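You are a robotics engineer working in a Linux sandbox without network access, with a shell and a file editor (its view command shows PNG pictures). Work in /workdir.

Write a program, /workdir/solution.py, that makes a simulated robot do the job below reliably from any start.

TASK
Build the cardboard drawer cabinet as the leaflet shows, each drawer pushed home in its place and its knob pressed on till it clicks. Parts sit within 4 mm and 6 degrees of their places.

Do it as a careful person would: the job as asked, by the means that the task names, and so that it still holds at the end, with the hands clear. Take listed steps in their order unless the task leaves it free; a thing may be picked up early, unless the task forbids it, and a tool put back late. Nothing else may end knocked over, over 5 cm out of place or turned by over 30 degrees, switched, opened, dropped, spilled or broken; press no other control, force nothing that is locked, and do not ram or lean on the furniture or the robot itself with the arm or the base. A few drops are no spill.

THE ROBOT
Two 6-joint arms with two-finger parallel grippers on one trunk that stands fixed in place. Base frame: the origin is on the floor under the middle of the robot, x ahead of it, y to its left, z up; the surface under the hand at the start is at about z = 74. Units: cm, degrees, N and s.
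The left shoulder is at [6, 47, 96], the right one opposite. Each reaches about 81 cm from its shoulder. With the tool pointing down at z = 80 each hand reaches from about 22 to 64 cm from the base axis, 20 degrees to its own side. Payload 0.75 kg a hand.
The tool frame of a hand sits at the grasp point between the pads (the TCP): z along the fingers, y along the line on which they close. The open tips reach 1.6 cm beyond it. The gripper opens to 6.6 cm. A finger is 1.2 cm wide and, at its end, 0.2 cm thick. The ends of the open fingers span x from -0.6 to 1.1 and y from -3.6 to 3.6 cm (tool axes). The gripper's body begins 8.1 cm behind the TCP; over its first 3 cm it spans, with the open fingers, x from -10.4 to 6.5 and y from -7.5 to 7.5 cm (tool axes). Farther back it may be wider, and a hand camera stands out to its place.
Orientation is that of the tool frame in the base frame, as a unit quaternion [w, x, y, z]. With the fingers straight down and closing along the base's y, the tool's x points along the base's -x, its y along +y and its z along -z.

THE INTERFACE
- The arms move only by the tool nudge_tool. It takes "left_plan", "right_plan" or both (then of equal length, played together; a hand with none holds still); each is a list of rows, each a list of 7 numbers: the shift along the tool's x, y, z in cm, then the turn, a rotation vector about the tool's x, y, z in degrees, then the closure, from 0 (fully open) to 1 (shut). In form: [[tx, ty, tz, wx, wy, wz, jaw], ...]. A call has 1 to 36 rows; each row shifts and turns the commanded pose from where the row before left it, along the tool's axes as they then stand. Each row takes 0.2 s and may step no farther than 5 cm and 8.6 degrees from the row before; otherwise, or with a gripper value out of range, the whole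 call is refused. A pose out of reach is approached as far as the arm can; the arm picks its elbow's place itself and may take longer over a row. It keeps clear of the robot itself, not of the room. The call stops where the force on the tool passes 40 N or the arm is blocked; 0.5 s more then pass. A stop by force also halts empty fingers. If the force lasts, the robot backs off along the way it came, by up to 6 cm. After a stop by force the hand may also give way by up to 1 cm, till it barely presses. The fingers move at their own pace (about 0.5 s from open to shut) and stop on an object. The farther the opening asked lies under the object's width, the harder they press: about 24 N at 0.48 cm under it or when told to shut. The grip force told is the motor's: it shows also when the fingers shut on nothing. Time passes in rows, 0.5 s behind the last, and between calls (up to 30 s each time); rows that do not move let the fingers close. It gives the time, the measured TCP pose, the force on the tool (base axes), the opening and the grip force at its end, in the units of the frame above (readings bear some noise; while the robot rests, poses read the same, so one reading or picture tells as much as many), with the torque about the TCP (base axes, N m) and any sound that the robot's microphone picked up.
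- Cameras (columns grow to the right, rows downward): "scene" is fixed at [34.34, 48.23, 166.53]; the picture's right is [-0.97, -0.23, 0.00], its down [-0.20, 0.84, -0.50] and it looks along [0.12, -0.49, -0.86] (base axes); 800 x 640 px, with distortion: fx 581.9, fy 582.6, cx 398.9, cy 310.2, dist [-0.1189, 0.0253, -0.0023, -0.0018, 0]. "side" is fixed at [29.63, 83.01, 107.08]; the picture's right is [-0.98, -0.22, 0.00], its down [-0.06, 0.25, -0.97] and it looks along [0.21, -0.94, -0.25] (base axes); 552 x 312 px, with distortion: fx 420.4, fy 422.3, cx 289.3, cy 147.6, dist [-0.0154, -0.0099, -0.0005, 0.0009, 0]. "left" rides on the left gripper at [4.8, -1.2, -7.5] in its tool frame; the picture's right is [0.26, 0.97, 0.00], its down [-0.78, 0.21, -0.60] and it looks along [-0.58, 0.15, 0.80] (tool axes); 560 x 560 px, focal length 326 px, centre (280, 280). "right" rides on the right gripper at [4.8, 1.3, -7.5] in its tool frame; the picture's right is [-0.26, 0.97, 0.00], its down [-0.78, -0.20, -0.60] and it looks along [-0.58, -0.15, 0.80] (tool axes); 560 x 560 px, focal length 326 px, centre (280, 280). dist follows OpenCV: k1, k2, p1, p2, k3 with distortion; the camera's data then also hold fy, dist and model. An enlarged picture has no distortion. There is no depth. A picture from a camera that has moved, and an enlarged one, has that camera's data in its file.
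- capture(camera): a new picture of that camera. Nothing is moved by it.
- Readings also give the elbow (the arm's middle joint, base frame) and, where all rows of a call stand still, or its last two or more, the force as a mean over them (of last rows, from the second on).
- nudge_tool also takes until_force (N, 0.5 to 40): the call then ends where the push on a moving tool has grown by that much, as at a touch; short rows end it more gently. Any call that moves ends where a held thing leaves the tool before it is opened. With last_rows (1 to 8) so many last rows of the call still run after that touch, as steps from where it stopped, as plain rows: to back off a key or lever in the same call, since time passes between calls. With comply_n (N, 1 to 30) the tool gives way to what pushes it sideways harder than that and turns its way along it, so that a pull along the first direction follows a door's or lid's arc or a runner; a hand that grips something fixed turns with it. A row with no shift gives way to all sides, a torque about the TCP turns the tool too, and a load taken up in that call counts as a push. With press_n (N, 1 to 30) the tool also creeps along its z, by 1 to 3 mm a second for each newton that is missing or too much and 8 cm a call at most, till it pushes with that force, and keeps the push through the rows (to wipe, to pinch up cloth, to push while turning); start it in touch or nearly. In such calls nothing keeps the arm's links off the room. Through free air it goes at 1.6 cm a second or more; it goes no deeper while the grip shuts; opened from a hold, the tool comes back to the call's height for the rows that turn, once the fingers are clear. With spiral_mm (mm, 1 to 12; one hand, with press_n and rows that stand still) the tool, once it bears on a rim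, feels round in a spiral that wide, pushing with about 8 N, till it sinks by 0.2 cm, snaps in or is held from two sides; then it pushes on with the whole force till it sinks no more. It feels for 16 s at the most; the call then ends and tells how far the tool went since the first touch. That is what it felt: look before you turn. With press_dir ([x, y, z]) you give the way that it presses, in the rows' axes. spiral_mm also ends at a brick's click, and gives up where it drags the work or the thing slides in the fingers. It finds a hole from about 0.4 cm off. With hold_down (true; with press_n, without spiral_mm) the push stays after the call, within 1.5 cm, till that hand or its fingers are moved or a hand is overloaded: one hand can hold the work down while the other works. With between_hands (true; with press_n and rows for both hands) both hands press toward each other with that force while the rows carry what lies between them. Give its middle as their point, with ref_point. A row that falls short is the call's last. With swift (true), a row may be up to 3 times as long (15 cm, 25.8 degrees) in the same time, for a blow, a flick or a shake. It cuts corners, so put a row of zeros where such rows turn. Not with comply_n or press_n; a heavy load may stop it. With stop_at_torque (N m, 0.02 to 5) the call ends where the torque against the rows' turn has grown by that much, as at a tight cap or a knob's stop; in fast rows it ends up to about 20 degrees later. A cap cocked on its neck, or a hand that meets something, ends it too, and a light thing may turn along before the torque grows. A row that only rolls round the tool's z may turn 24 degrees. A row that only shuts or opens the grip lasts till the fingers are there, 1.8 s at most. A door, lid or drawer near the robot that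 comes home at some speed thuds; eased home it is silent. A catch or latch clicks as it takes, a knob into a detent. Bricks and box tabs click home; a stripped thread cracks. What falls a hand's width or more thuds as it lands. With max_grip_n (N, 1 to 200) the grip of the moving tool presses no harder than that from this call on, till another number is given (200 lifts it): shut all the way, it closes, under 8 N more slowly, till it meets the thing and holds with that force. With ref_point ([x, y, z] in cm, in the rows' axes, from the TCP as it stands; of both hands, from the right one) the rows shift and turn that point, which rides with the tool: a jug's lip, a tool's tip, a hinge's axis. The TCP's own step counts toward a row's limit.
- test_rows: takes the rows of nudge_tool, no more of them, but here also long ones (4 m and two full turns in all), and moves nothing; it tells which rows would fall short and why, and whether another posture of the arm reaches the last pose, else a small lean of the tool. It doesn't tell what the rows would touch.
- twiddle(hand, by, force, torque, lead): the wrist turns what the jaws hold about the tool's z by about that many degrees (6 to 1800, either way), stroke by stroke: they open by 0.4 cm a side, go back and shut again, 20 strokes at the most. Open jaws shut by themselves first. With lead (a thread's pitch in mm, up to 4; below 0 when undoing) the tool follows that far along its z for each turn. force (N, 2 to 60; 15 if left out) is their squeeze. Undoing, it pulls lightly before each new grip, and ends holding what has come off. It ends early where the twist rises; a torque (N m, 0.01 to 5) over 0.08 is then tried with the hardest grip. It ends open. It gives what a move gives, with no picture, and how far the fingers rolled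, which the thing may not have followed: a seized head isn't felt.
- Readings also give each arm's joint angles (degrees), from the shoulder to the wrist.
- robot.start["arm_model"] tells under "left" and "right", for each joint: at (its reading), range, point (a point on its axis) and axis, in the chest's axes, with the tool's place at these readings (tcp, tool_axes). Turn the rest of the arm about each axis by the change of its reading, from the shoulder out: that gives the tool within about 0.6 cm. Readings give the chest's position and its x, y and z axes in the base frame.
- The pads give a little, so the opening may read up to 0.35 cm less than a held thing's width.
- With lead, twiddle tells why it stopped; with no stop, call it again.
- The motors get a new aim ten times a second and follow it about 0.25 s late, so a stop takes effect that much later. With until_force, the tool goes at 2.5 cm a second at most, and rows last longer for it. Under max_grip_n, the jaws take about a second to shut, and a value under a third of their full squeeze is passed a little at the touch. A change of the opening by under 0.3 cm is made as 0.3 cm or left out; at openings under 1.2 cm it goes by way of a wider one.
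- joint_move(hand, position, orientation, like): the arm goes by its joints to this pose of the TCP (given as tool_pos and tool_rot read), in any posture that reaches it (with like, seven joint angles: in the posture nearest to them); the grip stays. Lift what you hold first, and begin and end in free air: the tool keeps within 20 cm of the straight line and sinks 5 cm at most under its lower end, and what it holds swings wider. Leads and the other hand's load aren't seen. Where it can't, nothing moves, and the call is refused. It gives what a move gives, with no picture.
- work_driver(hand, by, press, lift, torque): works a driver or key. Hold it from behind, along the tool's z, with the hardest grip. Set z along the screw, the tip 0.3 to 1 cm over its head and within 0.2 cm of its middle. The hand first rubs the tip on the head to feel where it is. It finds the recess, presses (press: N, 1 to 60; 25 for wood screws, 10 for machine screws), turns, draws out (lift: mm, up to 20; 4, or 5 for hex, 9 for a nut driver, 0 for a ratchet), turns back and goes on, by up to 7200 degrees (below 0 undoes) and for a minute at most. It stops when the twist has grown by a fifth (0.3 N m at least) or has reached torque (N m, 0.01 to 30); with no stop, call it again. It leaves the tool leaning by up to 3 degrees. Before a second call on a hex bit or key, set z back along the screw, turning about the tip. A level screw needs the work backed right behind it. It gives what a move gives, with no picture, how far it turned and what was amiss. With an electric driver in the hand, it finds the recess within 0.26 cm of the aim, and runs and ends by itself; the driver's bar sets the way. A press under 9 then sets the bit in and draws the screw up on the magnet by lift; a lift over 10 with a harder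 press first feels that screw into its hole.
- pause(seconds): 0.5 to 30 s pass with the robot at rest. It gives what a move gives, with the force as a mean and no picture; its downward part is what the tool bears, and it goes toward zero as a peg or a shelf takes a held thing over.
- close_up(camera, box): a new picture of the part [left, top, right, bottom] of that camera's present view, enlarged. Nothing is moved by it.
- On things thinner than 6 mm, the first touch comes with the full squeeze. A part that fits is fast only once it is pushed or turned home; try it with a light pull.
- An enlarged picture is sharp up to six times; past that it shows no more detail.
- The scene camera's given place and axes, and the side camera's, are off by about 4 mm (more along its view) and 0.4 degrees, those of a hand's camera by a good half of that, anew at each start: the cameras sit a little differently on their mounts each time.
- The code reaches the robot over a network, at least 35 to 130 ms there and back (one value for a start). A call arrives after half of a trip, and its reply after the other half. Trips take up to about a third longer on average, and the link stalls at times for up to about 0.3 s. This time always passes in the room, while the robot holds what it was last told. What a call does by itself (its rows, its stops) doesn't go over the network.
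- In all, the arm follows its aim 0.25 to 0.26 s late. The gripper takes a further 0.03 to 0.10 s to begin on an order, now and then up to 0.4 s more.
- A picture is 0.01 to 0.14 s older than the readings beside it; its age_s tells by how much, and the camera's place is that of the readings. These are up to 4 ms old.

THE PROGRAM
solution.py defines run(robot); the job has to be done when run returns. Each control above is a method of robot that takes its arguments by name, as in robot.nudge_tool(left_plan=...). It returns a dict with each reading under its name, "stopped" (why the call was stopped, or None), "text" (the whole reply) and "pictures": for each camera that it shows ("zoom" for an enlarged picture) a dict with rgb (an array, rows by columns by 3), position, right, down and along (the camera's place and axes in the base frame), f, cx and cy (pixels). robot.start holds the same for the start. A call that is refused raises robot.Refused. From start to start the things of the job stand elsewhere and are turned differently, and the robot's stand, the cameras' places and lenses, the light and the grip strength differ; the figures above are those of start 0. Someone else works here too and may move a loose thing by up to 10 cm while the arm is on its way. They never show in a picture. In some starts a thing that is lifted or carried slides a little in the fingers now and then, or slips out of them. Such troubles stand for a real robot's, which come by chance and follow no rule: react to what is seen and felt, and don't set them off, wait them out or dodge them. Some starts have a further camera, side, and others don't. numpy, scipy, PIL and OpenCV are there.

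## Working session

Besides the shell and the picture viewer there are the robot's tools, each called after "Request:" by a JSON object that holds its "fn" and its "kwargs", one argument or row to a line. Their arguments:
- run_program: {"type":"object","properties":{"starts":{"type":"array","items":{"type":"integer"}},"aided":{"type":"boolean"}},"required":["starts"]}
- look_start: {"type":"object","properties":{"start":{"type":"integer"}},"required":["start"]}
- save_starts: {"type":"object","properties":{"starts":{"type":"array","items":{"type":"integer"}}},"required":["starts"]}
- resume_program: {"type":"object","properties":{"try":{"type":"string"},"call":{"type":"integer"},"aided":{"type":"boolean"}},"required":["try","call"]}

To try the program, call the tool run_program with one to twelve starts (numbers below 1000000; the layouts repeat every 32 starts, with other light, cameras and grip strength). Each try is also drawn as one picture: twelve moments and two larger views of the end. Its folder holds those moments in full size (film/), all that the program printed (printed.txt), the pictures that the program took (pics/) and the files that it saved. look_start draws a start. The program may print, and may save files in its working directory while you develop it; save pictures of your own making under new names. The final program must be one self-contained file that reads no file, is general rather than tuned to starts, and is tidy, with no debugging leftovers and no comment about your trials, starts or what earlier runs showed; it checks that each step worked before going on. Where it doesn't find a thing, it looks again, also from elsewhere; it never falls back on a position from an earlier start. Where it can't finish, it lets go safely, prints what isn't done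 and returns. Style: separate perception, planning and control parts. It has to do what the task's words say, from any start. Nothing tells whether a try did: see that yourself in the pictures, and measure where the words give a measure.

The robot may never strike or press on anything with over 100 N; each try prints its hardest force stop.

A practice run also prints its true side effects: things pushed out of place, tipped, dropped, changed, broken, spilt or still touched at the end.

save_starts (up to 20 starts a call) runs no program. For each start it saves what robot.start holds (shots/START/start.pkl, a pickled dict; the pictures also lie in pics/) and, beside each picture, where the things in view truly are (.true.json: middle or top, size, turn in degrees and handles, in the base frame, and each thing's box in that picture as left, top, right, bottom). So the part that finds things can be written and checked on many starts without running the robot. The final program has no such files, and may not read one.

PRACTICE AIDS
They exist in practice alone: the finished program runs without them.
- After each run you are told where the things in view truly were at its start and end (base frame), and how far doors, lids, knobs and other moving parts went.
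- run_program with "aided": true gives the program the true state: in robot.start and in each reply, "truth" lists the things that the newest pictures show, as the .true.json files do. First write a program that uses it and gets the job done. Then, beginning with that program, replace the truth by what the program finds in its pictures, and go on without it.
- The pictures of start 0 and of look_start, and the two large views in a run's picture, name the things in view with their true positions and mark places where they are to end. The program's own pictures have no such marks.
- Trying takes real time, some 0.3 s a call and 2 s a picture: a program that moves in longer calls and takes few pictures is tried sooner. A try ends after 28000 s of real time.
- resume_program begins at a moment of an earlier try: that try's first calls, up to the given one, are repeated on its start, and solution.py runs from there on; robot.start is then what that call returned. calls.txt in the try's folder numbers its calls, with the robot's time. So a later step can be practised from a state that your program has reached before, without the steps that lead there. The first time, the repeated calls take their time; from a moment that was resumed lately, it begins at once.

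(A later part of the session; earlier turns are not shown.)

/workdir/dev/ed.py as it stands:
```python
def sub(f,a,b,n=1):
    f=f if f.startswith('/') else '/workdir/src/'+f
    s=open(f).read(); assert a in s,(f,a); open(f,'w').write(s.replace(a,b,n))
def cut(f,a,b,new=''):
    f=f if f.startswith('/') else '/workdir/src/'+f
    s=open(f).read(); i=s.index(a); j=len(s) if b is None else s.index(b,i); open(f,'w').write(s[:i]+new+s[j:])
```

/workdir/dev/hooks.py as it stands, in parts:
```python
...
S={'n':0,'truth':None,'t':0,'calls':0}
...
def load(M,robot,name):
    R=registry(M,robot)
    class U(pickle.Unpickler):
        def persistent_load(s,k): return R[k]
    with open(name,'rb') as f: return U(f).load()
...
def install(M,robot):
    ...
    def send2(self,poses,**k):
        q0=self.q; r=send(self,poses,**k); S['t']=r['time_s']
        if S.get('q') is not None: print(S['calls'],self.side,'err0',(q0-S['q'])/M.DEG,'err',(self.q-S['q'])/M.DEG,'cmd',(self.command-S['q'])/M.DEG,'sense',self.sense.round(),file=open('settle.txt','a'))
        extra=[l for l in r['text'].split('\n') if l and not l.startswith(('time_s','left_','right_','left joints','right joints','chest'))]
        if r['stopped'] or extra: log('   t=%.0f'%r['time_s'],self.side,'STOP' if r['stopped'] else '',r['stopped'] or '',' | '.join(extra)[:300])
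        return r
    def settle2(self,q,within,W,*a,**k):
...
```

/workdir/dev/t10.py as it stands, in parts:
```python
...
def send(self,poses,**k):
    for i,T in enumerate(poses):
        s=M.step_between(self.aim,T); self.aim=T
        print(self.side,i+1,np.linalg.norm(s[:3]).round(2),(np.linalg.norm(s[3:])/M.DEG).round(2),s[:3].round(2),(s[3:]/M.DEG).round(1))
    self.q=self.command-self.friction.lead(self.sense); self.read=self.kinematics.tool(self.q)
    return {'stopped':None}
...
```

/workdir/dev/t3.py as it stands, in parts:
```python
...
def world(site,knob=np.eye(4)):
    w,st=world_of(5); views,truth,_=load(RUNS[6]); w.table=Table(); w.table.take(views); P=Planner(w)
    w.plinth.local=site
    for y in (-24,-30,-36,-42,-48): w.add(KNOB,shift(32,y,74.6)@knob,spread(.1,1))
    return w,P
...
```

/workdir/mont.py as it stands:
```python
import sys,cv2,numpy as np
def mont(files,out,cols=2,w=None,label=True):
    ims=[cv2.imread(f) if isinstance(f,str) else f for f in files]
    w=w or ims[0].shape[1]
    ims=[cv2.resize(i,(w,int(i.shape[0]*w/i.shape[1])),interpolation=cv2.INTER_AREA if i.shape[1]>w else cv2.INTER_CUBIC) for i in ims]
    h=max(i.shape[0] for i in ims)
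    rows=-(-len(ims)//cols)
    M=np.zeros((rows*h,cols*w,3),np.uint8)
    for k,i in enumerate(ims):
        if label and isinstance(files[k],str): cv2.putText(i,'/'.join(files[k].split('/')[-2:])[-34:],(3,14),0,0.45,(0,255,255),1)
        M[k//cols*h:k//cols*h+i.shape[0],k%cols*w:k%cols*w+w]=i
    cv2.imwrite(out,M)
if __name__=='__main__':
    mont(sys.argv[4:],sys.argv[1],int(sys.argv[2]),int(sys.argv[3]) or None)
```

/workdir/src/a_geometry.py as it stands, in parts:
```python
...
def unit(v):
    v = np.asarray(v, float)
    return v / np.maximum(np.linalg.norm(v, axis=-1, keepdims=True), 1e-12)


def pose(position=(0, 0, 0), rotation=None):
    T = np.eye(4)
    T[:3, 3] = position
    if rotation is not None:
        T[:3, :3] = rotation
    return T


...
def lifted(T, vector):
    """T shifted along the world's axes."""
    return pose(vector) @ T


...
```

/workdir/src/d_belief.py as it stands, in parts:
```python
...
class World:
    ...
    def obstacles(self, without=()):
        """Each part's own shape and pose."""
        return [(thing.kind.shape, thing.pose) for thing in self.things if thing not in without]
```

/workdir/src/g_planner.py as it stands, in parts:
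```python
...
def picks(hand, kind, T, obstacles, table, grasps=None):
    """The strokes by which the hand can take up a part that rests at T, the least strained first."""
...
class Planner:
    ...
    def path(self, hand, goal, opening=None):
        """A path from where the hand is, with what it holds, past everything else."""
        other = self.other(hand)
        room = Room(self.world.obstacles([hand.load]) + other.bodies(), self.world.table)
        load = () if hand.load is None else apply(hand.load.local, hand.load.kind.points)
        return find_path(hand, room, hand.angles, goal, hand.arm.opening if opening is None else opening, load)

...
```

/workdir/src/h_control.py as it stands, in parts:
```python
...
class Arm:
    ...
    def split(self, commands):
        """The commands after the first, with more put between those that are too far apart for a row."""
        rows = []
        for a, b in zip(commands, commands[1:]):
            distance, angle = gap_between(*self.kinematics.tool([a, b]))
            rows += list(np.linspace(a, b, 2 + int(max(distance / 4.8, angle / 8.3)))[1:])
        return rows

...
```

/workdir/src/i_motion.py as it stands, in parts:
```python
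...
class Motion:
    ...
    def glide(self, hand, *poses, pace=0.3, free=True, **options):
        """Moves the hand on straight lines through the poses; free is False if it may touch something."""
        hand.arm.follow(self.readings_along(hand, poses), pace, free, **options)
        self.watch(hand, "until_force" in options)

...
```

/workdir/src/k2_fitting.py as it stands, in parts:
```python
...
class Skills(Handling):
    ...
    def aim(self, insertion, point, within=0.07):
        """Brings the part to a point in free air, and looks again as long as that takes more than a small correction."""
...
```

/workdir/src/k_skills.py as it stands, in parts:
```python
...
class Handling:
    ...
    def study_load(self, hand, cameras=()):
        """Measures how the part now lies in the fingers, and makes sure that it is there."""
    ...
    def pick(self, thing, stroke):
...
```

View /workdir/v/m.png

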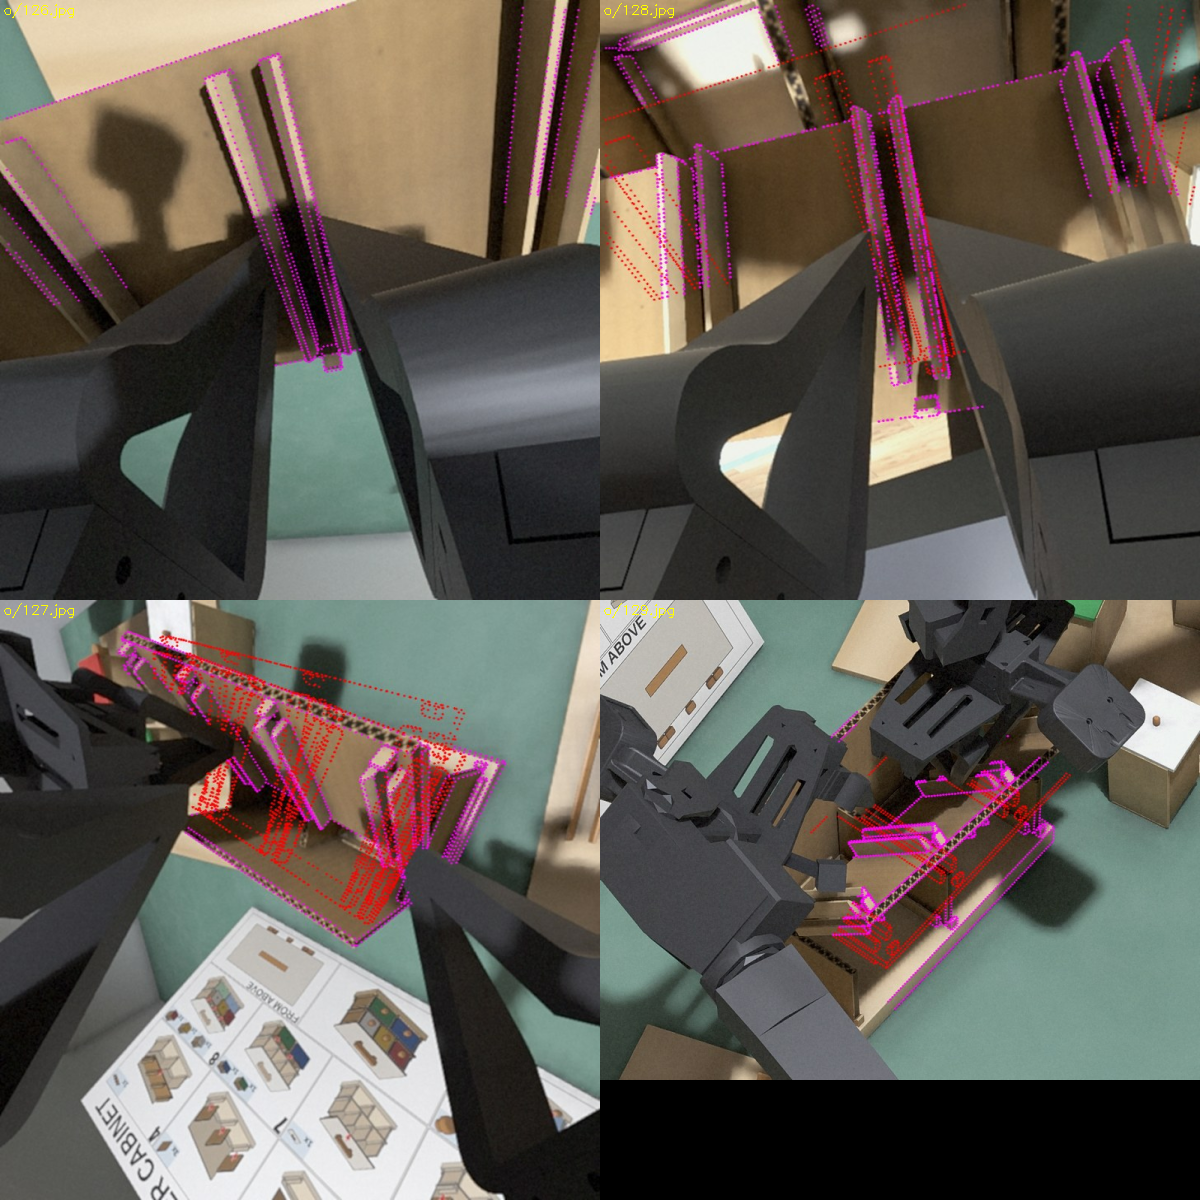

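```bash
cd /workdir; cat src/e2_eyes.py; grep -E "#(127|128|129|130) .*deck" runs/017_start5/log.txt | cut -c1-150
```

```text
from e1_search import *  # dev

# =============================================================================
# Perception, part 5: taking pictures and updating the belief from them
# =============================================================================

WORK_AREA = np.array([[19.0, -68.0], [71.0, 56.0]])


@dataclass
class Sight:
    """What one picture says of a thing: whether enough of it is in view, whether it is there, and the fit."""

    in_view: bool
    found: bool
    fit: Fit
    colour: float = 0.0
    surprise: float = 0.0


def agreement(sights):
    """From 0 to 1, how well a thing fits in all those pictures that it is in."""
    sights = [sight for sight in sights if sight.in_view]
    return sum(s.fit.count * s.fit.support * min(0.5 + s.colour, 1) for s in sights) / max(sum(s.fit.count for s in sights), 1)


class Eyes:
    def __init__(self, robot, world):
        self.robot, self.world = robot, world
        self.gains = {name: [view.gains] for name, view in world.lenses.items()}
        self.fixed = [name for name in world.cameras if name not in world.hands]
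        for side in world.hands:
            self.check_fingers(self.restamp(world.lenses[side]))

    def shoot(self, camera, points=None, margin=2.0):
        """A new view from the camera. A fixed one's is enlarged round the points, and None if they are out of its sight."""
        world = self.world
        if camera in world.hands:
            picture = self.robot.capture(camera=camera)["pictures"][camera]
        else:
            lens, seen = world.lenses[camera], apply(inverse(world.cameras[camera].pose), points)
            pixels = lens.project_distorted(seen)
            if np.mean(lens.inside(pixels) & (seen[:, 2] > 2)) < 0.2:
                return None
            low, high = pixels.min(0).clip(0, lens.size), pixels.max(0).clip(0, lens.size)
            half = lens.size / 2 * np.clip(((high - low + 2 * margin * lens.f / seen[:, 2].mean()) / lens.size).max(), 1 / 6, 1)
            middle = np.clip((low + high) / 2, half, lens.size - half)
            box = [int(v) for v in (*np.ceil(middle - half), *np.floor(middle + half))]
            picture = self.robot.close_up(camera=camera, box=box)["pictures"]["zoom"]
        view = View(picture, camera, self.gains[camera])
        if camera in world.hands:
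            world.hands[camera].arm.note(view.given @ inverse(world.mounts[camera]))
        for hand in world.hands.values():
            hand.catch_up()
        return self.restamp(view)

    def shots(self, cameras, things):
        """New views of the things from those of the cameras that have them in sight."""
        points = np.concatenate([apply(thing.pose, thing.shape.vertices) for thing in things])
        return list(filter(None, [self.shoot(camera, points) for camera in dict.fromkeys(cameras)]))

    def restamp(self, view):
        """Gives a view that was just taken the camera's and the arms' poses as they are now believed."""
        view.pose = self.world.cameras[view.camera].pose
        view.arms = [body for hand in self.world.hands.values() for body in hand.bodies()[: 1 if hand.side == view.camera else 4]]
        return view

    def overview(self, cameras, area):
        """Enlarged views from fixed cameras that together cover an area of the table."""
        (x0, y0), (x1, y1) = area
        cuts = np.linspace(y0, y1, 2 + int((y1 - y0) / 44))
        tiles = [np.mgrid[x0:x1:4j, a:b:4j, TABLE_TOP : TABLE_TOP + 8 : 2j].reshape(3, -1).T for a, b in itertools.pairwise(cuts)]
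        return list(filter(None, [self.shoot(camera, tile, 1.0) for camera in cameras for tile in tiles]))

    def blockers(self, view, thing):
        """All else that may hide the thing, in the camera's axes."""
        world = self.world
        others = [other for other in world.things if other is not thing]
        bodies = [(other.shape, other.pose) for other in others if not other.firm]
        back = inverse(view.pose)
        return [(shape, back @ T) for shape, T in bodies + view.arms]

    def sight(self, view, thing, doubt=None):
        """Fits the thing near where it is believed to be (within the given doubt, or the belief's), without changing the belief."""
        belief = self.world.belief
        T, slopes = belief.relative(self.world.cameras[view.camera], thing)
        doubt = (belief.doubt(slopes) if doubt is None else doubt) + carried(spread(0.06, 0.3), pose(-thing.shape.middle))
        blockers = in_the_way(thing.shape, T, self.blockers(self.restamp(view), thing))
        fit = fit_shape(view, thing.shape, T, doubt, blockers)
        if fit.count < FEWEST_POINTS:
            return Sight(False, False, fit)
        colour = colour_agreement(view, thing.shape, fit.pose, blockers)
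        return Sight(True, fit.support > GOOD_SUPPORT and (colour > GOOD_COLOUR or fit.count * (fit.support - GOOD_SUPPORT) > 25), fit, colour)

    def accept(self, view, node, fit, middle, floor=1.0):
        belief = self.world.belief
        T, slopes = belief.relative(self.world.cameras[view.camera], node)
        surprise = belief.fuse(slopes, *fit.evidence(T, floor**2 * carried(spread(0.025, 0.12), pose(-middle))))
        self.restamp(view)
        return surprise

    def check(self, view, thing, doubt=None):
        """Updates the belief if the thing shows where it should."""
        sight = self.sight(view, thing, doubt)
        if sight.found:
            sight.surprise = self.accept(view, thing, sight.fit, thing.shape.middle)
        return sight

    def measure(self, views, thing, leeway):
        """Updates the belief from views of one moment. If the thing fits much better elsewhere within the leeway (a covariance),
        it is taken to have moved there. Returns whether it was found, or None if it is not in view."""
        belief, before = self.world.belief, self.world.belief.save()
        sights = {view: sight for view in views if view.shows(thing) > 0.1 and (sight := self.check(view, thing)).in_view}
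        if not sights:
            return None
        if agreement(sights.values()) < 0.43 or any(sight.surprise > 30 or not sight.found for sight in sights.values()):
            bar, best, believed = max(agreement(sights.values()) + 0.1, 0.42), belief.save(), thing.local
            twins = [(other.shape, other.pose) for other in self.world.things if other.kind is thing.kind and other is not thing]
            for first in sorted(sights, key=lambda view: sights[view].fit.support - 0.001 * sights[view].fit.count)[:2]:
                belief.restore(before)
                thing.loosen(leeway)
                allowed = belief.covariance[thing.columns, thing.columns] + spread(0.05, 0.3)
                again = {view: self.check(view, thing) for view in sorted(sights, key=lambda view: view is not first)}
                again[first] = self.sight(first, thing) if len(again) > 1 else again[first]
                step = step_between(believed, thing.local)
                if agreement(again.values()) > bar + 0.006 * min(step @ np.linalg.solve(allowed, step), 30) and has_room(thing.kind, thing.pose, twins):
                    bar, best, sights = agreement(again.values()), belief.save(), again
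            belief.restore(best)
        found = [view for view, sight in sights.items() if sight.found]
        if found and not thing.certain:
            self.tell_apart(found, thing, [sights[view].fit for view in found])
        return bool(found) and agreement(sights.values()) > GOOD_SUPPORT - 0.03

    def tell_apart(self, views, thing, fits):
        """Weighs the fits against the thing's look-alikes, and turns the thing round if one of them is better."""
        shape, leads = thing.shape, 0.0
        doubt = carried(spread(0.15, 1.5), pose(-shape.middle))
        for view, fit in zip(views, fits):
            blockers = in_the_way(shape, fit.pose, self.blockers(self.restamp(view), thing))
            merits = np.array([fit_shape(view, shape, fit.pose @ move, doubt, blockers).merit for move in [np.eye(4), *thing.kind.lookalikes]])
            leads += merits[1:] - merits[0]
        clear = min(1.1 * shape.radius, 7.0)
        thing.certain = abs(max(leads)) > clear
        if max(leads) > 0.6 * clear:
            thing.shift_by(thing.kind.lookalikes[np.argmax(leads)], doubt)
            for view in views:
                self.check(view, thing)

    def check_fingers(self, view):
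        """Learns from the open fingers how the hand's camera sits."""
        hand = self.world.hands[view.camera]
        T, slopes = self.world.belief.relative(self.world.cameras[view.camera], hand)
        fit = fit_shape(view, Shape(finger_tips(hand.arm.opening)), T, self.world.belief.doubt(slopes) + spread(0.03, 0.1))
        if fit.support > 0.35:
            self.accept(view, hand, fit, FINGERTIP, 2.0)

    def look_for(self, models, views, area):
        """Searches the views for the models and adds what is found to the world."""
        world = self.world
        for view in views:
            view.pose = world.cameras[view.camera].pose if view.camera in self.fixed else view.pose
        search = Search(views, world.obstacles())
        for group in ([model for model in models if model is not KNOB], [model for model in models if model is KNOB]):
            for find in search.find_all(group, *area):
                for kind, T in RACKED if find.model is RACK else [(find.model, np.eye(4))]:
                    self.adopt(kind, find.pose @ T, carried(find.covariance, T), find.margin, views)

    def find_cabinet(self, views, area):
        """Searches the views for the plinth with all that is built on it; it is taken not to have been turned round."""
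        plinth = self.world.plinth
        parts = [plinth, *self.world.built()]
        model = Model("cabinet", [solid.placed(inverse(plinth.pose) @ part.pose) for part in parts for solid in part.kind.shape.solids], [Z])
        find = Search(views, self.world.obstacles(parts)).find(model, *area)
        if find is not None:
            across = find.pose[:3, 0] * np.sign(find.pose[:3, 0] @ plinth.pose[:3, 0])
            T = flat_pose(*find.pose[:2, 3], TABLE_TOP, heading(across))
            plinth.reset(None, T, resting_doubt(PLINTH, T, 0.6, 2.0))

    def adopt(self, kind, T, covariance, margin, views):
        """Adds a part that was found. What fixed cameras alone have seen of it shares their error."""
        near = covariance + carried(spread(0.15, 1.0), pose(-kind.shape.middle))
        fixed = all(view.camera in self.fixed for view in views)
        if kind is PLINTH:
            T, near = flat_pose(*T[:2, 3], TABLE_TOP, heading(T[:3, 0])), resting_doubt(kind, T, 0.6, 1.5)
        thing = self.world.add(kind, T, near + resting_doubt(kind, T, 2.0 if fixed else 0.3, 1.0))
        thing.certain = not kind.lookalikes or (margin > min(4 * kind.shape.radius, 14) and kind is not ROOF)
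        for view in views if fixed else ():
            self.check(view, thing, near)
   #127 left deck(held) s0.08 n495 c0.61 NO [ 0.04 -0.05  0.03] [ 0.9  0.2 -0.5]
   #128 right deck(held) s0.12 n476 c0.58 NO [ 0.12 -0.04  0.  ] [-0.7  0.3 -0.6]
   #129 scene deck(held) s0.13 n485 c0.74 NO [-0.05 -0.01 -0.1 ] [ 0.6 -0.1  0.3]
   #130 side deck(held) s0.08 n455 c0.75 NO [-0.02  0.07  0.02] [-0.1  0.1 -0.1]
   #127 left deck(held) s0.13 n491 c0.79 NO [ 0.07  1.04 -0.77] [17.1 -1.8 -2.8]
   #128 right deck(held) s0.54 n454 c0.79 ok [-0.02 -0.47 -0.26] [-46.1   1.9  -2.5]
   #129 scene deck(held) s0.56 n458 c0.84 ok [-0.02  0.01 -0.  ] [ 0.2 -0.  -0.1]
   #130 side deck(held) s0.48 n447 c0.75 ok [-0.01  0.03 -0.02] [ 0. -0. -0.]
   #127 left deck(held) s0.47 n454 c0.89 ok [-0.03 -0.16  0.12] [ 0.2 -0.1 -0. ]
   #130 side deck(held) s0.25 n463 c0.73 NO [-0.02 -0.69 -0.51] [-27.2   2.7   0.4]
   #127 left deck(held) s0.13 n491 c0.79 NO [ 0.07  1.04 -0.77] [17.1 -1.8 -2.8]
   #128 right deck(held) s0.54 n454 c0.79 ok [-0.02 -0.47 -0.26] [-46.1   1.9  -2.5]
   #129 scene deck(held) s0.56 n458 c0.84 ok [-0.02  0.01 -0.  ] [ 0.2 -0.  -0.1]
   #130 side deck(held) s0.48 n447 c0.75 ok [-0.01  0.03 -0.02] [ 0. -0. -0.]
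```

```bash
cd /workdir; sed -n '/ pick plinth/,/== back/p' runs/017_start0/log.txt | grep -vE "route|^   #|BELIEF" | cut -c1-420 | head -30; sed -n 44,54p runs/017_start0/calls.txt
```

```text
 pick plinth  t=79 call=33 real=252
    settle 0.35 -> 0.12 in 1
    settle 0.35 -> 0.26 in 4
  close_on left plinth  t=122 call=43 real=288
    shut 1.45 of 1.49 off [-0.13  0.   -0.01]
 put_down plinth  t=125 call=46 real=293
   t=127 left STOP stopped in row 3 (left hand): the force on the tool passed its limit at 40 N (the readings are from after the stop); the commanded pose is now the measured one stops so far: 1, the hardest at 40 N | stopped in row 3 (left hand): the force on the tool passed its limit at 40 N (the readings are from after the stop); the commanded pose is now the measured one
!! SETBACK the left arm was stopped: stopped in row 3 (left hand): the force on the tool passed its limit at 40 N (the readings are from after the stop); the commanded pose is now the measured one t=127 call=47
  TRUTH plinth [53.1, -1.2, 76.2] 26.0 
== set out plinth t=127 call=47 real=294
 put_down plinth  t=127 call=47 real=297
   t=131 left STOP stopped in row 5 (left hand): the force on the tool passed its limit at 40 N (the readings are from after the stop); the commanded pose is now the measured one stops so far: 2, the hardest at 40 N | stopped in row 5 (left hand): the force on the tool passed its limit at 40 N (the readings are from after the stop); the commanded pose is now the measured one
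!! SETBACK the left arm was stopped: stopped in row 5 (left hand): the force on the tool passed its limit at 40 N (the readings are from after the stop); the commanded pose is now the measured one t=131 call=48
  TRUTH plinth [53.1, -1.2, 76.2] 26.0 
== set out plinth t=131 call=48 real=302
 put_down plinth  t=131 call=48 real=305
   t=135 left STOP stopped in row 5 (left hand): the force on the tool passed its limit at 40 N (the readings are from after the stop); the commanded pose is now the measured one stops so far: 3, the hardest at 40 N | stopped in row 5 (left hand): the force on the tool passed its limit at 40 N (the readings are from after the stop); the commanded pose is now the measured one
!! SETBACK the left arm was stopped: stopped in row 5 (left hand): the force on the tool passed its limit at 40 N (the readings are from after the stop); the commanded pose is now the measured one t=135 call=49
  TRUTH plinth [53.1, -1.2, 76.2] 26.0 
== set out plinth t=135 call=49 real=311
 put_down plinth  t=135 call=49 real=315
   t=140 left STOP stopped in row 5 (left hand): the force on the tool passed its limit at 40 N (the readings are from after the stop); the commanded pose is now the measured one stops so far: 4, the hardest at 40 N | stopped in row 5 (left hand): the force on the tool passed its limit at 40 N (the readings are from after the stop); the commanded pose is now the measured one
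!! SETBACK the left arm was stopped: stopped in row 5 (left hand): the force on the tool passed its limit at 40 N (the readings are from after the stop); the commanded pose is now the measured one t=140 call=50
  TRUTH plinth [53.1, -1.2, 76.2] 26.0 
== set out plinth t=140 call=50 real=321
 put_down plinth  t=140 call=50 real=324
   t=145 left   stops so far: 4, the hardest at 40 N
   t=148 left   stops so far: 4, the hardest at 40 N
   t=149 left   stops so far: 4, the hardest at 40 N
   t=150 left   stops so far: 4, the hardest at 40 N
44 123.2 s nudge_tool
45 125.2 s nudge_tool
46 125.3 s capture
47 126.6 s nudge_tool
48 130.9 s nudge_tool
49 135.4 s nudge_tool
50 140.1 s nudge_tool
51 145.4 s nudge_tool
52 145.5 s capture
53 145.6 s close_up
54 145.6 s close_up
```

```bash
cd /workdir; sed -n 308,430p src/g_planner.py; cat src/g2_site.py
```

```text
    def holding(self, hand, roof, stroke, point):
        """A stroke by which the hand can bear on the roof near a point while the other hand makes its stroke; None if there is none."""
        working = [body for q in stroke.angles for body in stroke.hand.arm.kinematics.bodies(q, stroke.grasp.opening)]
        across = apply(inverse(roof.pose), point)[0]
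        holds = [replace(hold, cost=hold.cost + 0.15 * abs(apply(hold.pose, FINGERTIP)[0] - 0.7 * across)) for hold in HOLDS]
        room = Room(working, None)
        options = picks(hand, ROOF, roof.pose, self.world.obstacles([roof]), self.world.table, holds)
        return next((option for option in options if room.clearance(arm_balls(hand, option.angles[:2], 0.0)).min() > 1.2), None)

    def showing(self, hand, camera):
        """A free posture in which the hand shows the telling side of its load to a fixed camera; None if there is none."""
        thing, eye = hand.load, self.world.cameras[camera].pose[:3, 3]
        spots = [(x, y, z) for x in (38, 48) for y in (-12, 2, 16) for z in (100, 108)]
        parts = np.concatenate([pose(spot) @ turns_in_air() @ pose(-thing.shape.middle) for spot in spots])
        facing = np.einsum("ni,ni->n", parts[:, :3, :3] @ thing.kind.telling, unit(eye - parts[:, :3, 3]))
        parts, facing = parts[facing > 0.55], facing[facing > 0.55]
        angles, costs = postures(hand, (parts @ inverse(thing.local))[:, None])
        for i in np.flatnonzero(np.isfinite(costs)):
            links = hand.arm.kinematics.bodies(angles[i, 0], hand.arm.opening)[1:3]
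            costs[i] += 4 * hidden(apply(parts[i], thing.shape.vertices[:8]) - eye, [(shape, shift(*-eye) @ T) for shape, T in links]).mean() - facing[i]
        return self.easiest(hand, angles[:, 0], costs, Room(self.world.obstacles([thing]), self.world.table), hand.arm.opening)

    def handover(self, kind, giver, given, taker, taken, obstacles):
        """The best meeting of both hands in the air, or None."""
        table = self.world.table
        spots = [(x, y, z) for x in (36, 44, 52) for y in (-6, 6) for z in (93, 101)]
        parts = np.concatenate([pose(spot) @ turns_in_air() @ pose(-kind.shape.middle) for spot in spots])
        costs = np.array([0.04 * (z - 93) + 0.5 * (not table.is_bare(np.array([[x, y]]))[0]) for x, y, z in spots]).repeat(len(turns_in_air()))
        sides = []
        for hand, grasp in ((giver, given), (taker, taken)):
            wrists = (parts @ grasp.pose @ shift(z=-HAND_LENGTH))[:, :3, 3]
            costs = costs + np.where((np.linalg.norm(wrists - hand.arm.kinematics.shoulder, axis=1) < 60) & (wrists[:, 2] > 88), 0, np.inf)
        parts, costs = parts[np.isfinite(costs)], costs[np.isfinite(costs)]
        for hand, grasp in ((giver, given), (taker, taken)):
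            at = parts @ grasp.pose
            ways = np.stack([at @ shift(z=-HOVER - 1), at], axis=1)
            angles, strains = postures(hand, ways)
            sides.append((hand, grasp, angles, ways, strains))
            costs = costs + strains
        room = Room(obstacles, table)
        for i in np.argsort(costs)[: min(np.isfinite(costs).sum(), 12)]:
            clearances = []
            for (hand, grasp, angles, ways, _), (other, held, across, _, _) in (sides, sides[::-1]):
                facing = Room(other.arm.kinematics.bodies(across[i, 1], held.width), None)
                load = apply(inverse(grasp.pose), kind.points)
                clearances.append(room.clearance(arm_balls(hand, angles[i], grasp.opening, load)).min() - 1.2)
                clearances.append(facing.clearance(swept_balls(hand.side, ways[i], grasp.opening)).min())
                clearances.append(facing.clearance(arm_balls(hand, angles[i], grasp.width)).min())
            if min(clearances) > 0.1:
                return Step("hand over", [Stroke(hand, grasp, parts[i], angles[i], costs[i] / 2) for hand, grasp, angles, _, _ in sides])
        return None

    def put_down(self, kind, giver, given, taker, taken, obstacles, steady=True):
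        """The best way to leave the part on a free piece of the table for the next grasp, or None."""
        table = self.world.table
        reach = np.linalg.norm(kind.shape.high - kind.shape.low) / 2
        rests = [rest for rest in kind.rests if (is_steady(kind, rest) or not steady) and max((rest @ grasp.pose)[2, 2] for grasp in (given, taken)) < -0.2]
        parts = np.array([flat_pose(x, y, TABLE_TOP, yaw) @ rest for x, y in table.free_spots(obstacles, 0.75 * reach + 1) for yaw in range(0, 360, 20) for rest in rests])
        if len(parts) == 0:
            return None
        costs = sum(postures(hand, (parts @ grasp.pose)[:, None])[1] for hand, grasp in ((giver, given), (taker, taken)))
        for i in np.argsort(costs)[: min(np.isfinite(costs).sum(), 12)]:
            strokes = [next(picks(hand, kind, parts[i], obstacles, table, [grasp]), None) for hand, grasp in ((giver, given), (taker, taken))]
            if None not in strokes:
                return Step("put down", strokes)
        return None

    def route(self, thing, goals, shunned=(), most=4):
        """The cheapest steps from where the part is to the end of one of the strokes that goals(hand, grasps) gives."""
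        kind, table, obstacles = thing.kind, self.world.table, self.world.obstacles([thing])
        ends = {(stroke.hand, stroke.grasp): stroke for hand in self.hands for stroke in reversed(list(goals(hand, None)))}
        queue, order, done = [], itertools.count(), set()
        beyond = HANDOVER_COST + min((stroke.cost for stroke in ends.values()), default=math.inf)

        def penalty(grasp):
            return 3.0 * shunned.count(grasp)

        def push(cost, hold, steps, link=None):
            ahead = 0 if hold is None else min(ends[hold].cost - hold[1].cost if hold in ends else math.inf, beyond)
            if cost + ahead < math.inf and hold not in done:
                heapq.heappush(queue, (cost + ahead, next(order), cost, hold, steps, link))

        if thing.loose:
            for hand in self.hands:
                for stroke in picks(hand, kind, thing.pose, obstacles, table):
                    push(stroke.cost + penalty(stroke.grasp), (hand, stroke.grasp), [Step("pick", [stroke])])
        else:
            hold = (thing.parent, replace(thing.parent.grasp, pose=inverse(thing.local)))
            ends.update({hold: replace(stroke, cost=stroke.cost + penalty(thing.parent.grasp)) for stroke in itertools.islice(goals(hold[0], [hold[1]]), 1)})
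            push(0.0, hold, [])
        trials = 0
        while queue and trials < 250:
            _, _, cost, hold, steps, link = heapq.heappop(queue)
            if hold is None:
                return steps
            if hold in done:
                continue
            if link is not None:
                trials += 1
                step = link[0](kind, *link[1], *hold, obstacles)
                if step is not None:
                    push(cost + 0.3 * step.cost + penalty(hold[1]), hold, steps + [step])
                continue
            done.add(hold)
            if hold in ends:
                push(cost + ends[hold].cost - hold[1].cost, None, steps + [Step("fit", [ends[hold]])])
            if len(steps) < most:
                in_air, by_table = link_costs(kind, hold[1])
                for i in np.flatnonzero(np.isfinite(in_air)) if kind is not PLINTH else ():
                    push(cost + in_air[i], (self.other(hold[0]), kind.grasps[i]), steps, (self.handover, hold))
                for i, hand in itertools.product(np.flatnonzero(np.isfinite(by_table)), self.hands):
                    push(cost + by_table[i], (hand, kind.grasps[i]), steps, (self.put_down, hold))
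        return None

    def route_to_place(self, thing, place, shunned=()):
        obstacles, base = self.world.obstacles([thing]), self.world.host_of(place).pose
        return self.route(thing, lambda hand, grasps: fittings(hand, place, base, obstacles, self.world.table, grasps), shunned)

    def route_to_rest(self, thing, T, shunned=(), most=3):
        obstacles = self.world.obstacles([thing])
        return self.route(thing, lambda hand, grasps: picks(hand, thing.kind, T, obstacles, self.world.table, grasps), shunned, most)
from g_planner import *  # dev

# =============================================================================
# Planning, part 3: where on the table to build
# =============================================================================


def rehearse(world, site, limit):
    """The strain of fitting the parts with the plinth at the site, as long as it stays under the limit."""
    total = 0.0
    waiting = [thing for thing in world.things if thing is not world.plinth]
    for n in sorted(range(len(LEAFLET)), key=lambda n: LEAFLET[n].kind not in DRAWERS.values()):
        place, later = LEAFLET[n], [other.kind for other in LEAFLET[n + 1 :]]
        obstacles = [(PLINTH.shape, site)] + [(other.kind.shape, site @ other.host_pose @ other.pose) for other in LEAFLET[:n]]
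        obstacles += [(thing.kind.shape, thing.pose) for thing in waiting if thing.kind in later]
        costs = []
        for hand in sorted(world.hands.values(), key=lambda hand: (hand.side == "left") != (place.kind in (WALL, BACK, ROOF))):
            stroke = next(fittings(hand, place, site @ place.host_pose, obstacles, world.table), None)
            costs.append(math.inf if stroke is None else stroke.cost + 3.0 * len(costs))
            if min(costs) < 4:
                break
        total += min(costs)
        if total > limit:
            return math.inf
    return total


def sites(world):
    """Poses of the plinth on bare table with the cabinet's front about toward the robot, the most central first."""
    table = world.table
    table.bare |= ndimage.binary_dilation(table.footprint(PLINTH.shape, world.plinth.pose), iterations=2) & ndimage.binary_closing(table.bare, iterations=16)
    room = table.room_at(world.obstacles([world.plinth]))
    ranked = []
    for x, y, yaw in itertools.product(np.arange(44, 59, 2.0), np.arange(-18, 9, 1.0), range(230, 311, 10)):
        T = flat_pose(x, y, TABLE_TOP, yaw)
        margin = room[table.index(apply(T, PLINTH.points))].min()
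        if margin > 0.6:
            ranked.append((((x - 51) / 4) ** 2 + ((y + 6) / 8) ** 2 + ((yaw - 272) / 20) ** 2 + max(2.5 - margin, 0), T))
    return [T for _, T in sorted(ranked, key=lambda entry: entry[0])]


def choose_site(world, planner):
    """Where the cabinet is the easiest to build, of the places that the plinth can get to; None if there is none."""
    plinth, distinct = world.plinth, []
    for T in sites(world):
        if len(distinct) < 40 and not any(distance < 2.5 and angle < 12 for distance, angle in (gap_between(T, other) for other in distinct)):
            distinct.append(T)
    best, lowest = plinth.pose, rehearse(world, plinth.pose, 90) - 8 if plinth.loose else math.inf
    for steps, tried, enough in ((1, 10, 0), (1, 40, 42), (2, 3, 42)):
        for T in distinct[:tried] if lowest > enough else ():
            route = planner.route_to_rest(plinth, T, most=steps)
            if route is not None:
                carrying = sum(2 + 0.5 * step.cost for step in route[1:])
                cost = carrying + rehearse(world, T, min(lowest, 90) - carrying)
                best, lowest = (T, cost) if cost < lowest else (best, lowest)
    return best if lowest < math.inf else None
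```

```bash
cd /workdir; sed -n '/ pick plinth/,/== back/p' runs/017_start0/log.txt | grep -E "^   #.*plinth" | head -12 | cut -c1-130; ls runs/017_start0/film runs/017_start0/pics | head -30 | tr '\n' ' '; grep -n "t=1[0-2][0-9]" runs/017_start0/log.txt | cut -c1-100 | head; sed -n 33,44p runs/017_start0/calls.txt | tr '\n' ';'
```

```text
   #18 left plinth s0.60 n459 c0.87 ok [-0.15  0.17  0.02] [-0.   0.3 -0.3]
   #19 left plinth s0.60 n422 c0.86 ok [-0.03  0.06 -0.06] [-0.2  0.1 -0. ]
   #20 left plinth(held) s0.47 n445 c0.81 ok [0.04 0.04 0.05] [-0.8 -0.5  0.3]
   #21 left plinth(held) s0.48 n419 c0.83 ok [ 0.01 -0.04  0.06] [-2.   0.4  0.2]
   #22 scene plinth(held) s0.67 n462 c0.89 ok [0.05 0.02 0.06] [0.4 0.1 0. ]
   #23 side plinth(held) s0.52 n470 c0.85 ok [ 0.01 -0.01 -0.08] [-0.1 -0.   0. ]
   #24 left plinth s0.60 n462 c0.88 ok [-0.18 -0.02  0.39] [ 0.   0.3 -0.7]
   #25 scene plinth s0.62 n434 c0.89 ok [ 0.03 -0.1   0.07] [0.1 0.1 0.1]
   #26 right plinth s0.60 n460 c0.82 ok [-0.05  0.01  0.24] [-0.1  0.   0. ]
   #27 right plinth s0.62 n469 c0.81 ok [ 0.01 -0.   -0.01] [-0.1 -0.  -0. ]
   #28 right plinth(held) s0.65 n475 c0.79 ok [ 0.02 -0.08 -0.03] [ 0.4 -0.3  0.1]
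   #29 right plinth(held) s0.70 n477 c0.90 ok [ 0.   -0.01 -0.01] [ 0.4 -0.  -0. ]
runs/017_start0/film: 00_0s.png 01_43s.png 02_66s.png 03_120s.png 04_145s.png 05_174s.png 06_214s.png 07_251s.png 08_300s.png 09_371s.png 10_441s.png 11_514s.png  runs/017_start0/pics: 000_left.json 000_left.png 000_right.json 000_right.png 000_scene.json 000_scene.png 000_side.json 000_side.png 004_zoom.json 004_zoom.png 005_zoom.json 005_zoom.png 006_zoom.json 006_zoom.png 007_zoom.json 171:  close_on left plinth  t=122 call=43 real=288
175: put_down plinth  t=125 call=46 real=293
176:   t=127 left STOP stopped in row 3 (left hand): the force on the tool passed its limit at 40 N 
177:!! SETBACK the left arm was stopped: stopped in row 3 (left hand): the force on the tool passed 
180:== set out plinth t=127 call=47 real=294
192: put_down plinth  t=127 call=47 real=297
33 79.1 s nudge_tool;34 113.9 s nudge_tool;35 114.0 s capture;36 115.7 s nudge_tool;37 116.6 s nudge_tool;38 116.7 s capture;39 118.3 s nudge_tool;40 119.3 s nudge_tool;41 120.3 s nudge_tool;42 121.2 s nudge_tool;43 122.3 s nudge_tool;44 123.2 s nudge_tool;
```

```bash
cd /workdir; python mont.py v/m.png 2 640 runs/017_start0/film/03_120s.png runs/017_start0/o/020.jpg; cat > dev/t11.py <<'E'
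import sys,pickle
sys.path.insert(0,'/workdir/dev'); sys.path.insert(0,'/workdir/src')
import l_job as M, hooks, numpy as np
class R: start=None
for f in sys.argv[1:]:
    job,c,n=hooks.load(M,R(),f); h=job.world.hands['left']; a=h.arm
    print(f,'q',a.q/M.DEG,'cmd-q',(a.command-a.q)/M.DEG,'\n tool',h.pose[:3,3],'plinth',job.world.plinth.pose[:3,3],job.world.plinth.pose[:3,2],'fr',a.friction.state.T/M.DEG)
E
python dev/t11.py runs/017_start0/ck_set_out_plinth_{47,48,50}.pkl
```

```text
runs/017_start0/ck_set_out_plinth_47.pkl q [-41.18  61.01  46.63 -19.1   47.99  31.41] cmd-q [0. 0. 0. 0. 0. 0.] 
 tool [52.1  -0.06 77.86] plinth [52.25 -0.53 74.  ] [ 0.03 -0.03  1.  ] fr [[-0.06 -3.64  0.01  0.   -0.31  0.18]
 [ 0.14  0.77  0.19  0.09  0.14  0.02]]
runs/017_start0/ck_set_out_plinth_48.pkl q [-42.21  60.01  48.69 -17.1   46.29  29.2 ] cmd-q [0. 0. 0. 0. 0. 0.] 
 tool [51.52 -0.32 77.8 ] plinth [51.74 -0.74 73.94] [ 0.02 -0.05  1.  ] fr [[-0.06 -3.64  0.01  0.   -0.31  0.18]
 [ 0.14  0.77  0.19  0.09  0.14  0.02]]
runs/017_start0/ck_set_out_plinth_50.pkl q [-43.37  53.34  62.51 -19.38  38.22  32.35] cmd-q [0. 0. 0. 0. 0. 0.] 
 tool [48.81  0.46 77.83] plinth [49.07 -0.03 73.98] [ 0.   -0.03  1.  ] fr [[-0.06 -3.64  0.01  0.   -0.31  0.18]
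 [ 0.14  0.77  0.19  0.09  0.14  0.02]]
```

View /workdir/v/m.png

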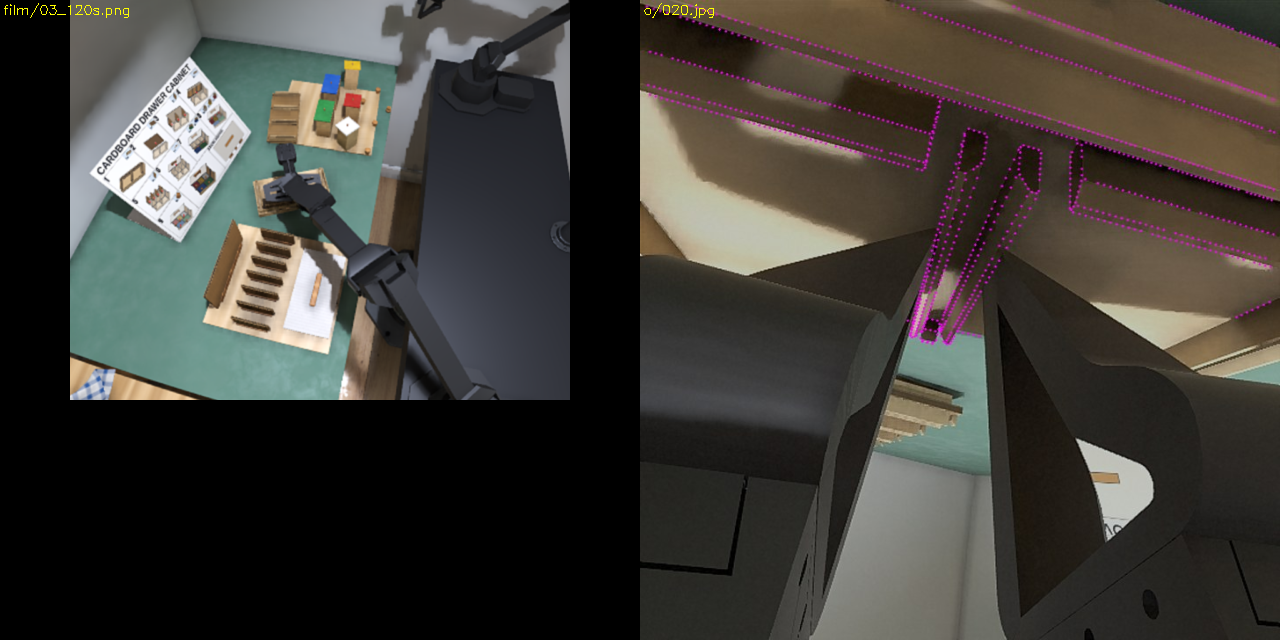

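```bash
cd /workdir; python - <<'E'
import sys; sys.path.insert(0,'dev')
from ed import *
sub('dev/hooks.py',"""        extra=[l for l in r['text'].split('\\n') if l and not l.startswith(('time_s','left_','right_','left joints','right joints','chest'))]
""","""        print(S['calls'],self.side,'n',len(poses),'q',(self.q/M.DEG).round(1),'dq',((self.q-q0)/M.DEG).round(1),'lead',((self.command-self.q)/M.DEG).round(1),'at',self.read[:3,3].round(1),'F',r[self.side+'_ft_force'],file=open('moves.txt','a'))
        extra=[l for l in r['text'].split('\\n') if l and not l.startswith(('time_s','left_','right_','left joints','right joints','chest','stops so far','stopped in'))]
""")
E
cat > dev/x1.py <<'E'
import numpy as np, hooks
import l_job as M
log=hooks.log
def then(job):
    w=job.world; h=w.hands['left']; a=h.arm
    st=next(M.picks(h,M.PLINTH,w.plinth.pose,w.obstacles([w.plinth]),w.table))
    job.skills.pick(w.plinth,st)
    for k in range(3):
        log('plinth z',w.plinth.pose[2,3],w.plinth.pose[:3,2])
        try:
            job.motion.glide(h,M.lifted(h.pose,(0,0,2.0)),pace=.2); job.skills.study_load(h,['scene','side'])
        except M.Setback: pass
        r=job.robot.pause(seconds=2); log('pause',r['left_tool_pos'],r['left_ft_force'])
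    # out of reach test on the right arm
    b=w.hands['right'].arm; T0=b.aim; p0=b.read[:3,3]
    out=M.unit(np.append(p0[:2]-b.kinematics.shoulder[:2],0)); out=M.unit(out)
    log('right from',p0)
    b.send([M.lifted(T0,out*d) for d in np.arange(4,49,4)]); log('far',b.read[:3,3],b.aim[:3,3])
    b.send([M.lifted(T0,out*d) for d in np.arange(44,15,-4)]+[M.lifted(T0,out*16)]); log('back',b.read[:3,3],b.aim[:3,3])
E
cat > solution.py <<'E'
import sys
sys.path.insert(0,'/workdir/dev'); sys.path.insert(0,'/workdir/src')
import l_job as M, hooks, x1
def run(robot):
    hooks.run(M,robot,resume='/workdir/runs/017_start0/ck_set_out_plinth_33.pkl',then=x1.then)
E
```

```text
Traceback (most recent call last):
  File "<stdin>", line 3, in <module>
  File "/workdir/dev/ed.py", line 3, in sub
    s=open(f).read(); assert a in s,(f,a); open(f,'w').write(s.replace(a,b,n))
      ~~~~^^^
FileNotFoundError: [Errno 2] No such file or directory: '/workdir/src/dev/hooks.py'
```

Request:
{"fn": "resume_program", "kwargs": {
  "try": "017_start0",
  "call": 33,
  "aided": true
}}

```text
start 0: the program ran to its end; ended at 116 s after 31 calls; force stops 0; side effects: cab base is still touched; picture: runs/018_start0/film.png
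truly, at the start (base frame, cm): cabinet plinth middle [54.2, -1.8, 75.7], turned 26.0 degrees; cabinet wall middle [53.8, 36.9, 77.4], turned -90.0 degrees; cabinet wall middle [53.8, 33.0, 77.4], turned -90.0 degrees; cabinet wall middle [53.8, 29.1, 77.4], turned -90.0 degrees; cabinet wall middle [53.8, 25.2, 77.4], turned -90.0 degrees; cabinet wall middle [53.8, 21.3, 77.4], turned -90.0 degrees; cabinet wall middle [53.8, 17.4, 77.4], turned -90.0 degrees; cabinet wall middle [53.8, 13.5, 77.4], turned -90.0 degrees; cabinet back middle [63.8, 25.2, 80.5], turned -90.0 degrees; cabinet deck middle [64.1, -28.7, 75.8], turned 102.0 degrees; cabinet roof middle [40.7, 25.2, 76.3], turned -90.0 degrees; wide blue drawer middle [50.9, -39.8, 79.1], turned -88.0 degrees; wide green drawer middle [50.4, -27.8, 79.1], turned -88.0 degrees; narrow red drawer middle [42.6, -34.1, 79.1], turned -88.0 degrees; narrow yellow drawer middle [45.7, -50.2, 78.8], turned -170.0 degrees; narrow white drawer middle [42.3, -23.3, 79.1], turned -127.0 degrees
truly, at the end (base frame, cm): cabinet plinth middle [53.7, -1.7, 84.9], turned 26.0 degrees; cabinet wall middle [53.8, 36.9, 77.4], turned -90.0 degrees; cabinet wall middle [53.8, 33.0, 77.4], turned -90.0 degrees; cabinet wall middle [53.8, 29.1, 77.4], turned -90.0 degrees; cabinet wall middle [53.8, 25.2, 77.4], turned -90.0 degrees; cabinet wall middle [53.8, 21.3, 77.4], turned -90.0 degrees; cabinet wall middle [53.8, 17.4, 77.4], turned -90.0 degrees; cabinet wall middle [53.8, 13.5, 77.4], turned -90.0 degrees; cabinet back middle [63.8, 25.2, 80.5], turned -90.0 degrees; cabinet deck middle [64.1, -28.7, 75.8], turned 102.0 degrees; cabinet roof middle [40.7, 25.2, 76.3], turned -90.0 degrees; wide blue drawer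 middle [50.9, -39.8, 79.1], turned -88.0 degrees; wide green drawer middle [50.4, -27.8, 79.1], turned -88.0 degrees; narrow red drawer middle [42.6, -34.1, 79.1], turned -88.0 degrees; narrow yellow drawer middle [45.7, -50.2, 78.8], turned -170.0 degrees; narrow white drawer middle [42.3, -23.3, 79.1], turned -127.0 degrees
```

```bash
cd /workdir; cat dev/ed.py; grep -vE "^   #" runs/018_start0/log.txt | cut -c1-250
```

```text
def sub(f,a,b,n=1):
    f=f if f.startswith('/') else '/workdir/src/'+f
    s=open(f).read(); assert a in s,(f,a); open(f,'w').write(s.replace(a,b,n))
def cut(f,a,b,new=''):
    f=f if f.startswith('/') else '/workdir/src/'+f
    s=open(f).read(); i=s.index(a); j=len(s) if b is None else s.index(b,i); open(f,'w').write(s[:i]+new+s[j:])
 pick plinth  t=0 call=33 real=0
    settle 0.19 -> 0.22 in 4
    settle 0.13 -> 0.19 in 2
  close_on left plinth  t=93 call=44 real=16
    shut 1.45 of 1.49 off [-0.05  0.   -0.15]
plinth z 76.9789878349551 [ 0.01 -0.    1.  ]
pause [54.14, -0.54, 84.09] [6.7, -4.6, -7.2]
plinth z 79.1730526142832 [-0. -0.  1.]
pause [53.9, -0.47, 85.96] [4.9, -3.5, -6.9]
plinth z 80.96213175917484 [ 0.01 -0.01  1.  ]
pause [53.75, -0.33, 87.83] [3.1, -3.4, -7.1]
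right from [ 28.24 -45.72 111.11]
   t=113 right   right hand out of reach, approached as far as the arm can: row 9 (row 9: the arm is stretched; short by 0.4 cm and 0.0 degrees)
far [ 63.5  -43.65 110.61] [ 76.06 -42.86 111.09]
back [ 31.75 -45.55 111.04] [ 44.11 -44.7  111.09]
```

```bash
cd /workdir; awk '$1>=34 && $1<=46' runs/017_start0/settle.txt | cut -c1-200; python - <<'E'
import sys; sys.path.insert(0,'dev')
from ed import *
sub('/workdir/dev/hooks.py',"""        extra=[l for l in r['text'].split('\\n') if l and not l.startswith(('time_s','left_','right_','left joints','right joints','chest'))]
""","""        print(S['calls'],self.side,'n',len(poses),'q',(self.q/M.DEG).round(1),'dq',((self.q-q0)/M.DEG).round(1),'lead',((self.command-self.q)/M.DEG).round(1),'at',self.read[:3,3].round(1),'F',r[self.side+'_ft_force'],file=open('moves.txt','a'))
        extra=[l for l in r['text'].split('\\n') if l and not l.startswith(('time_s','left_','right_','left joints','right joints','chest','stops so far','stopped in'))]
""")
E
cat > solution.py <<'E'
def run(robot):
    s=robot.start
    print({k:s[k] for k in s if k.startswith('left') or k=='time_s'})
    for i in range(2):
        r=robot.pause(seconds=1); print(r['left_tool_pos'],r['left_ft_force'],r['left_joint angles'])
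    print(robot.test_rows(right_plan=[[0,0,0,0,60,0,0],[0,0,60,0,0,0,0]])['text'])
    print(robot.test_rows(right_plan=[[0,0,1,0,0,0,0]]))
E
```

```text
37 left err0 [-0.3  -0.08  0.02  0.15  0.17 -0.04] err [-0.02  0.02 -0.1  -0.26  0.15 -0.01] cmd [ 0.13  0.33 -0.46  0.26  0.18 -0.1 ] sense [ 1.  1. -1. -1.  1.  1.]
40 left err0 [ 0.05  0.17 -0.39  1.15  0.39 -0.09] err [ 0.09  0.22  0.05 -0.23 -0.45  0.04] cmd [-0.11 -1.13  0.6  -0.07 -0.57 -0.12] sense [-1. -1.  1. -1. -1. -1.]
41 left err0 [ 0.09  0.22  0.05 -0.23 -0.45  0.04] err [ 0.08  0.14  0.18 -0.29 -0.43 -0.2 ] cmd [-0.19 -1.35  0.6  -0.08 -0.26 -0.08] sense [-1. -1.  1. -1.  1. -1.]
42 left err0 [ 0.08  0.14  0.18 -0.29 -0.43 -0.2 ] err [-0.08  0.12  0.03 -0.17  0.21 -0.18] cmd [-0.27 -1.43  0.12  0.3   0.11 -0.18] sense [-1. -1. -1.  1.  1. -1.]
43 left err0 [-0.08  0.12  0.03 -0.17  0.21 -0.18] err [-0.13  0.06  0.07 -0.09  0.13 -0.3 ] cmd [-0.31 -1.54  0.13  0.26  0.19 -0.17] sense [-1. -1. -1.  1.  1. -1.]
```

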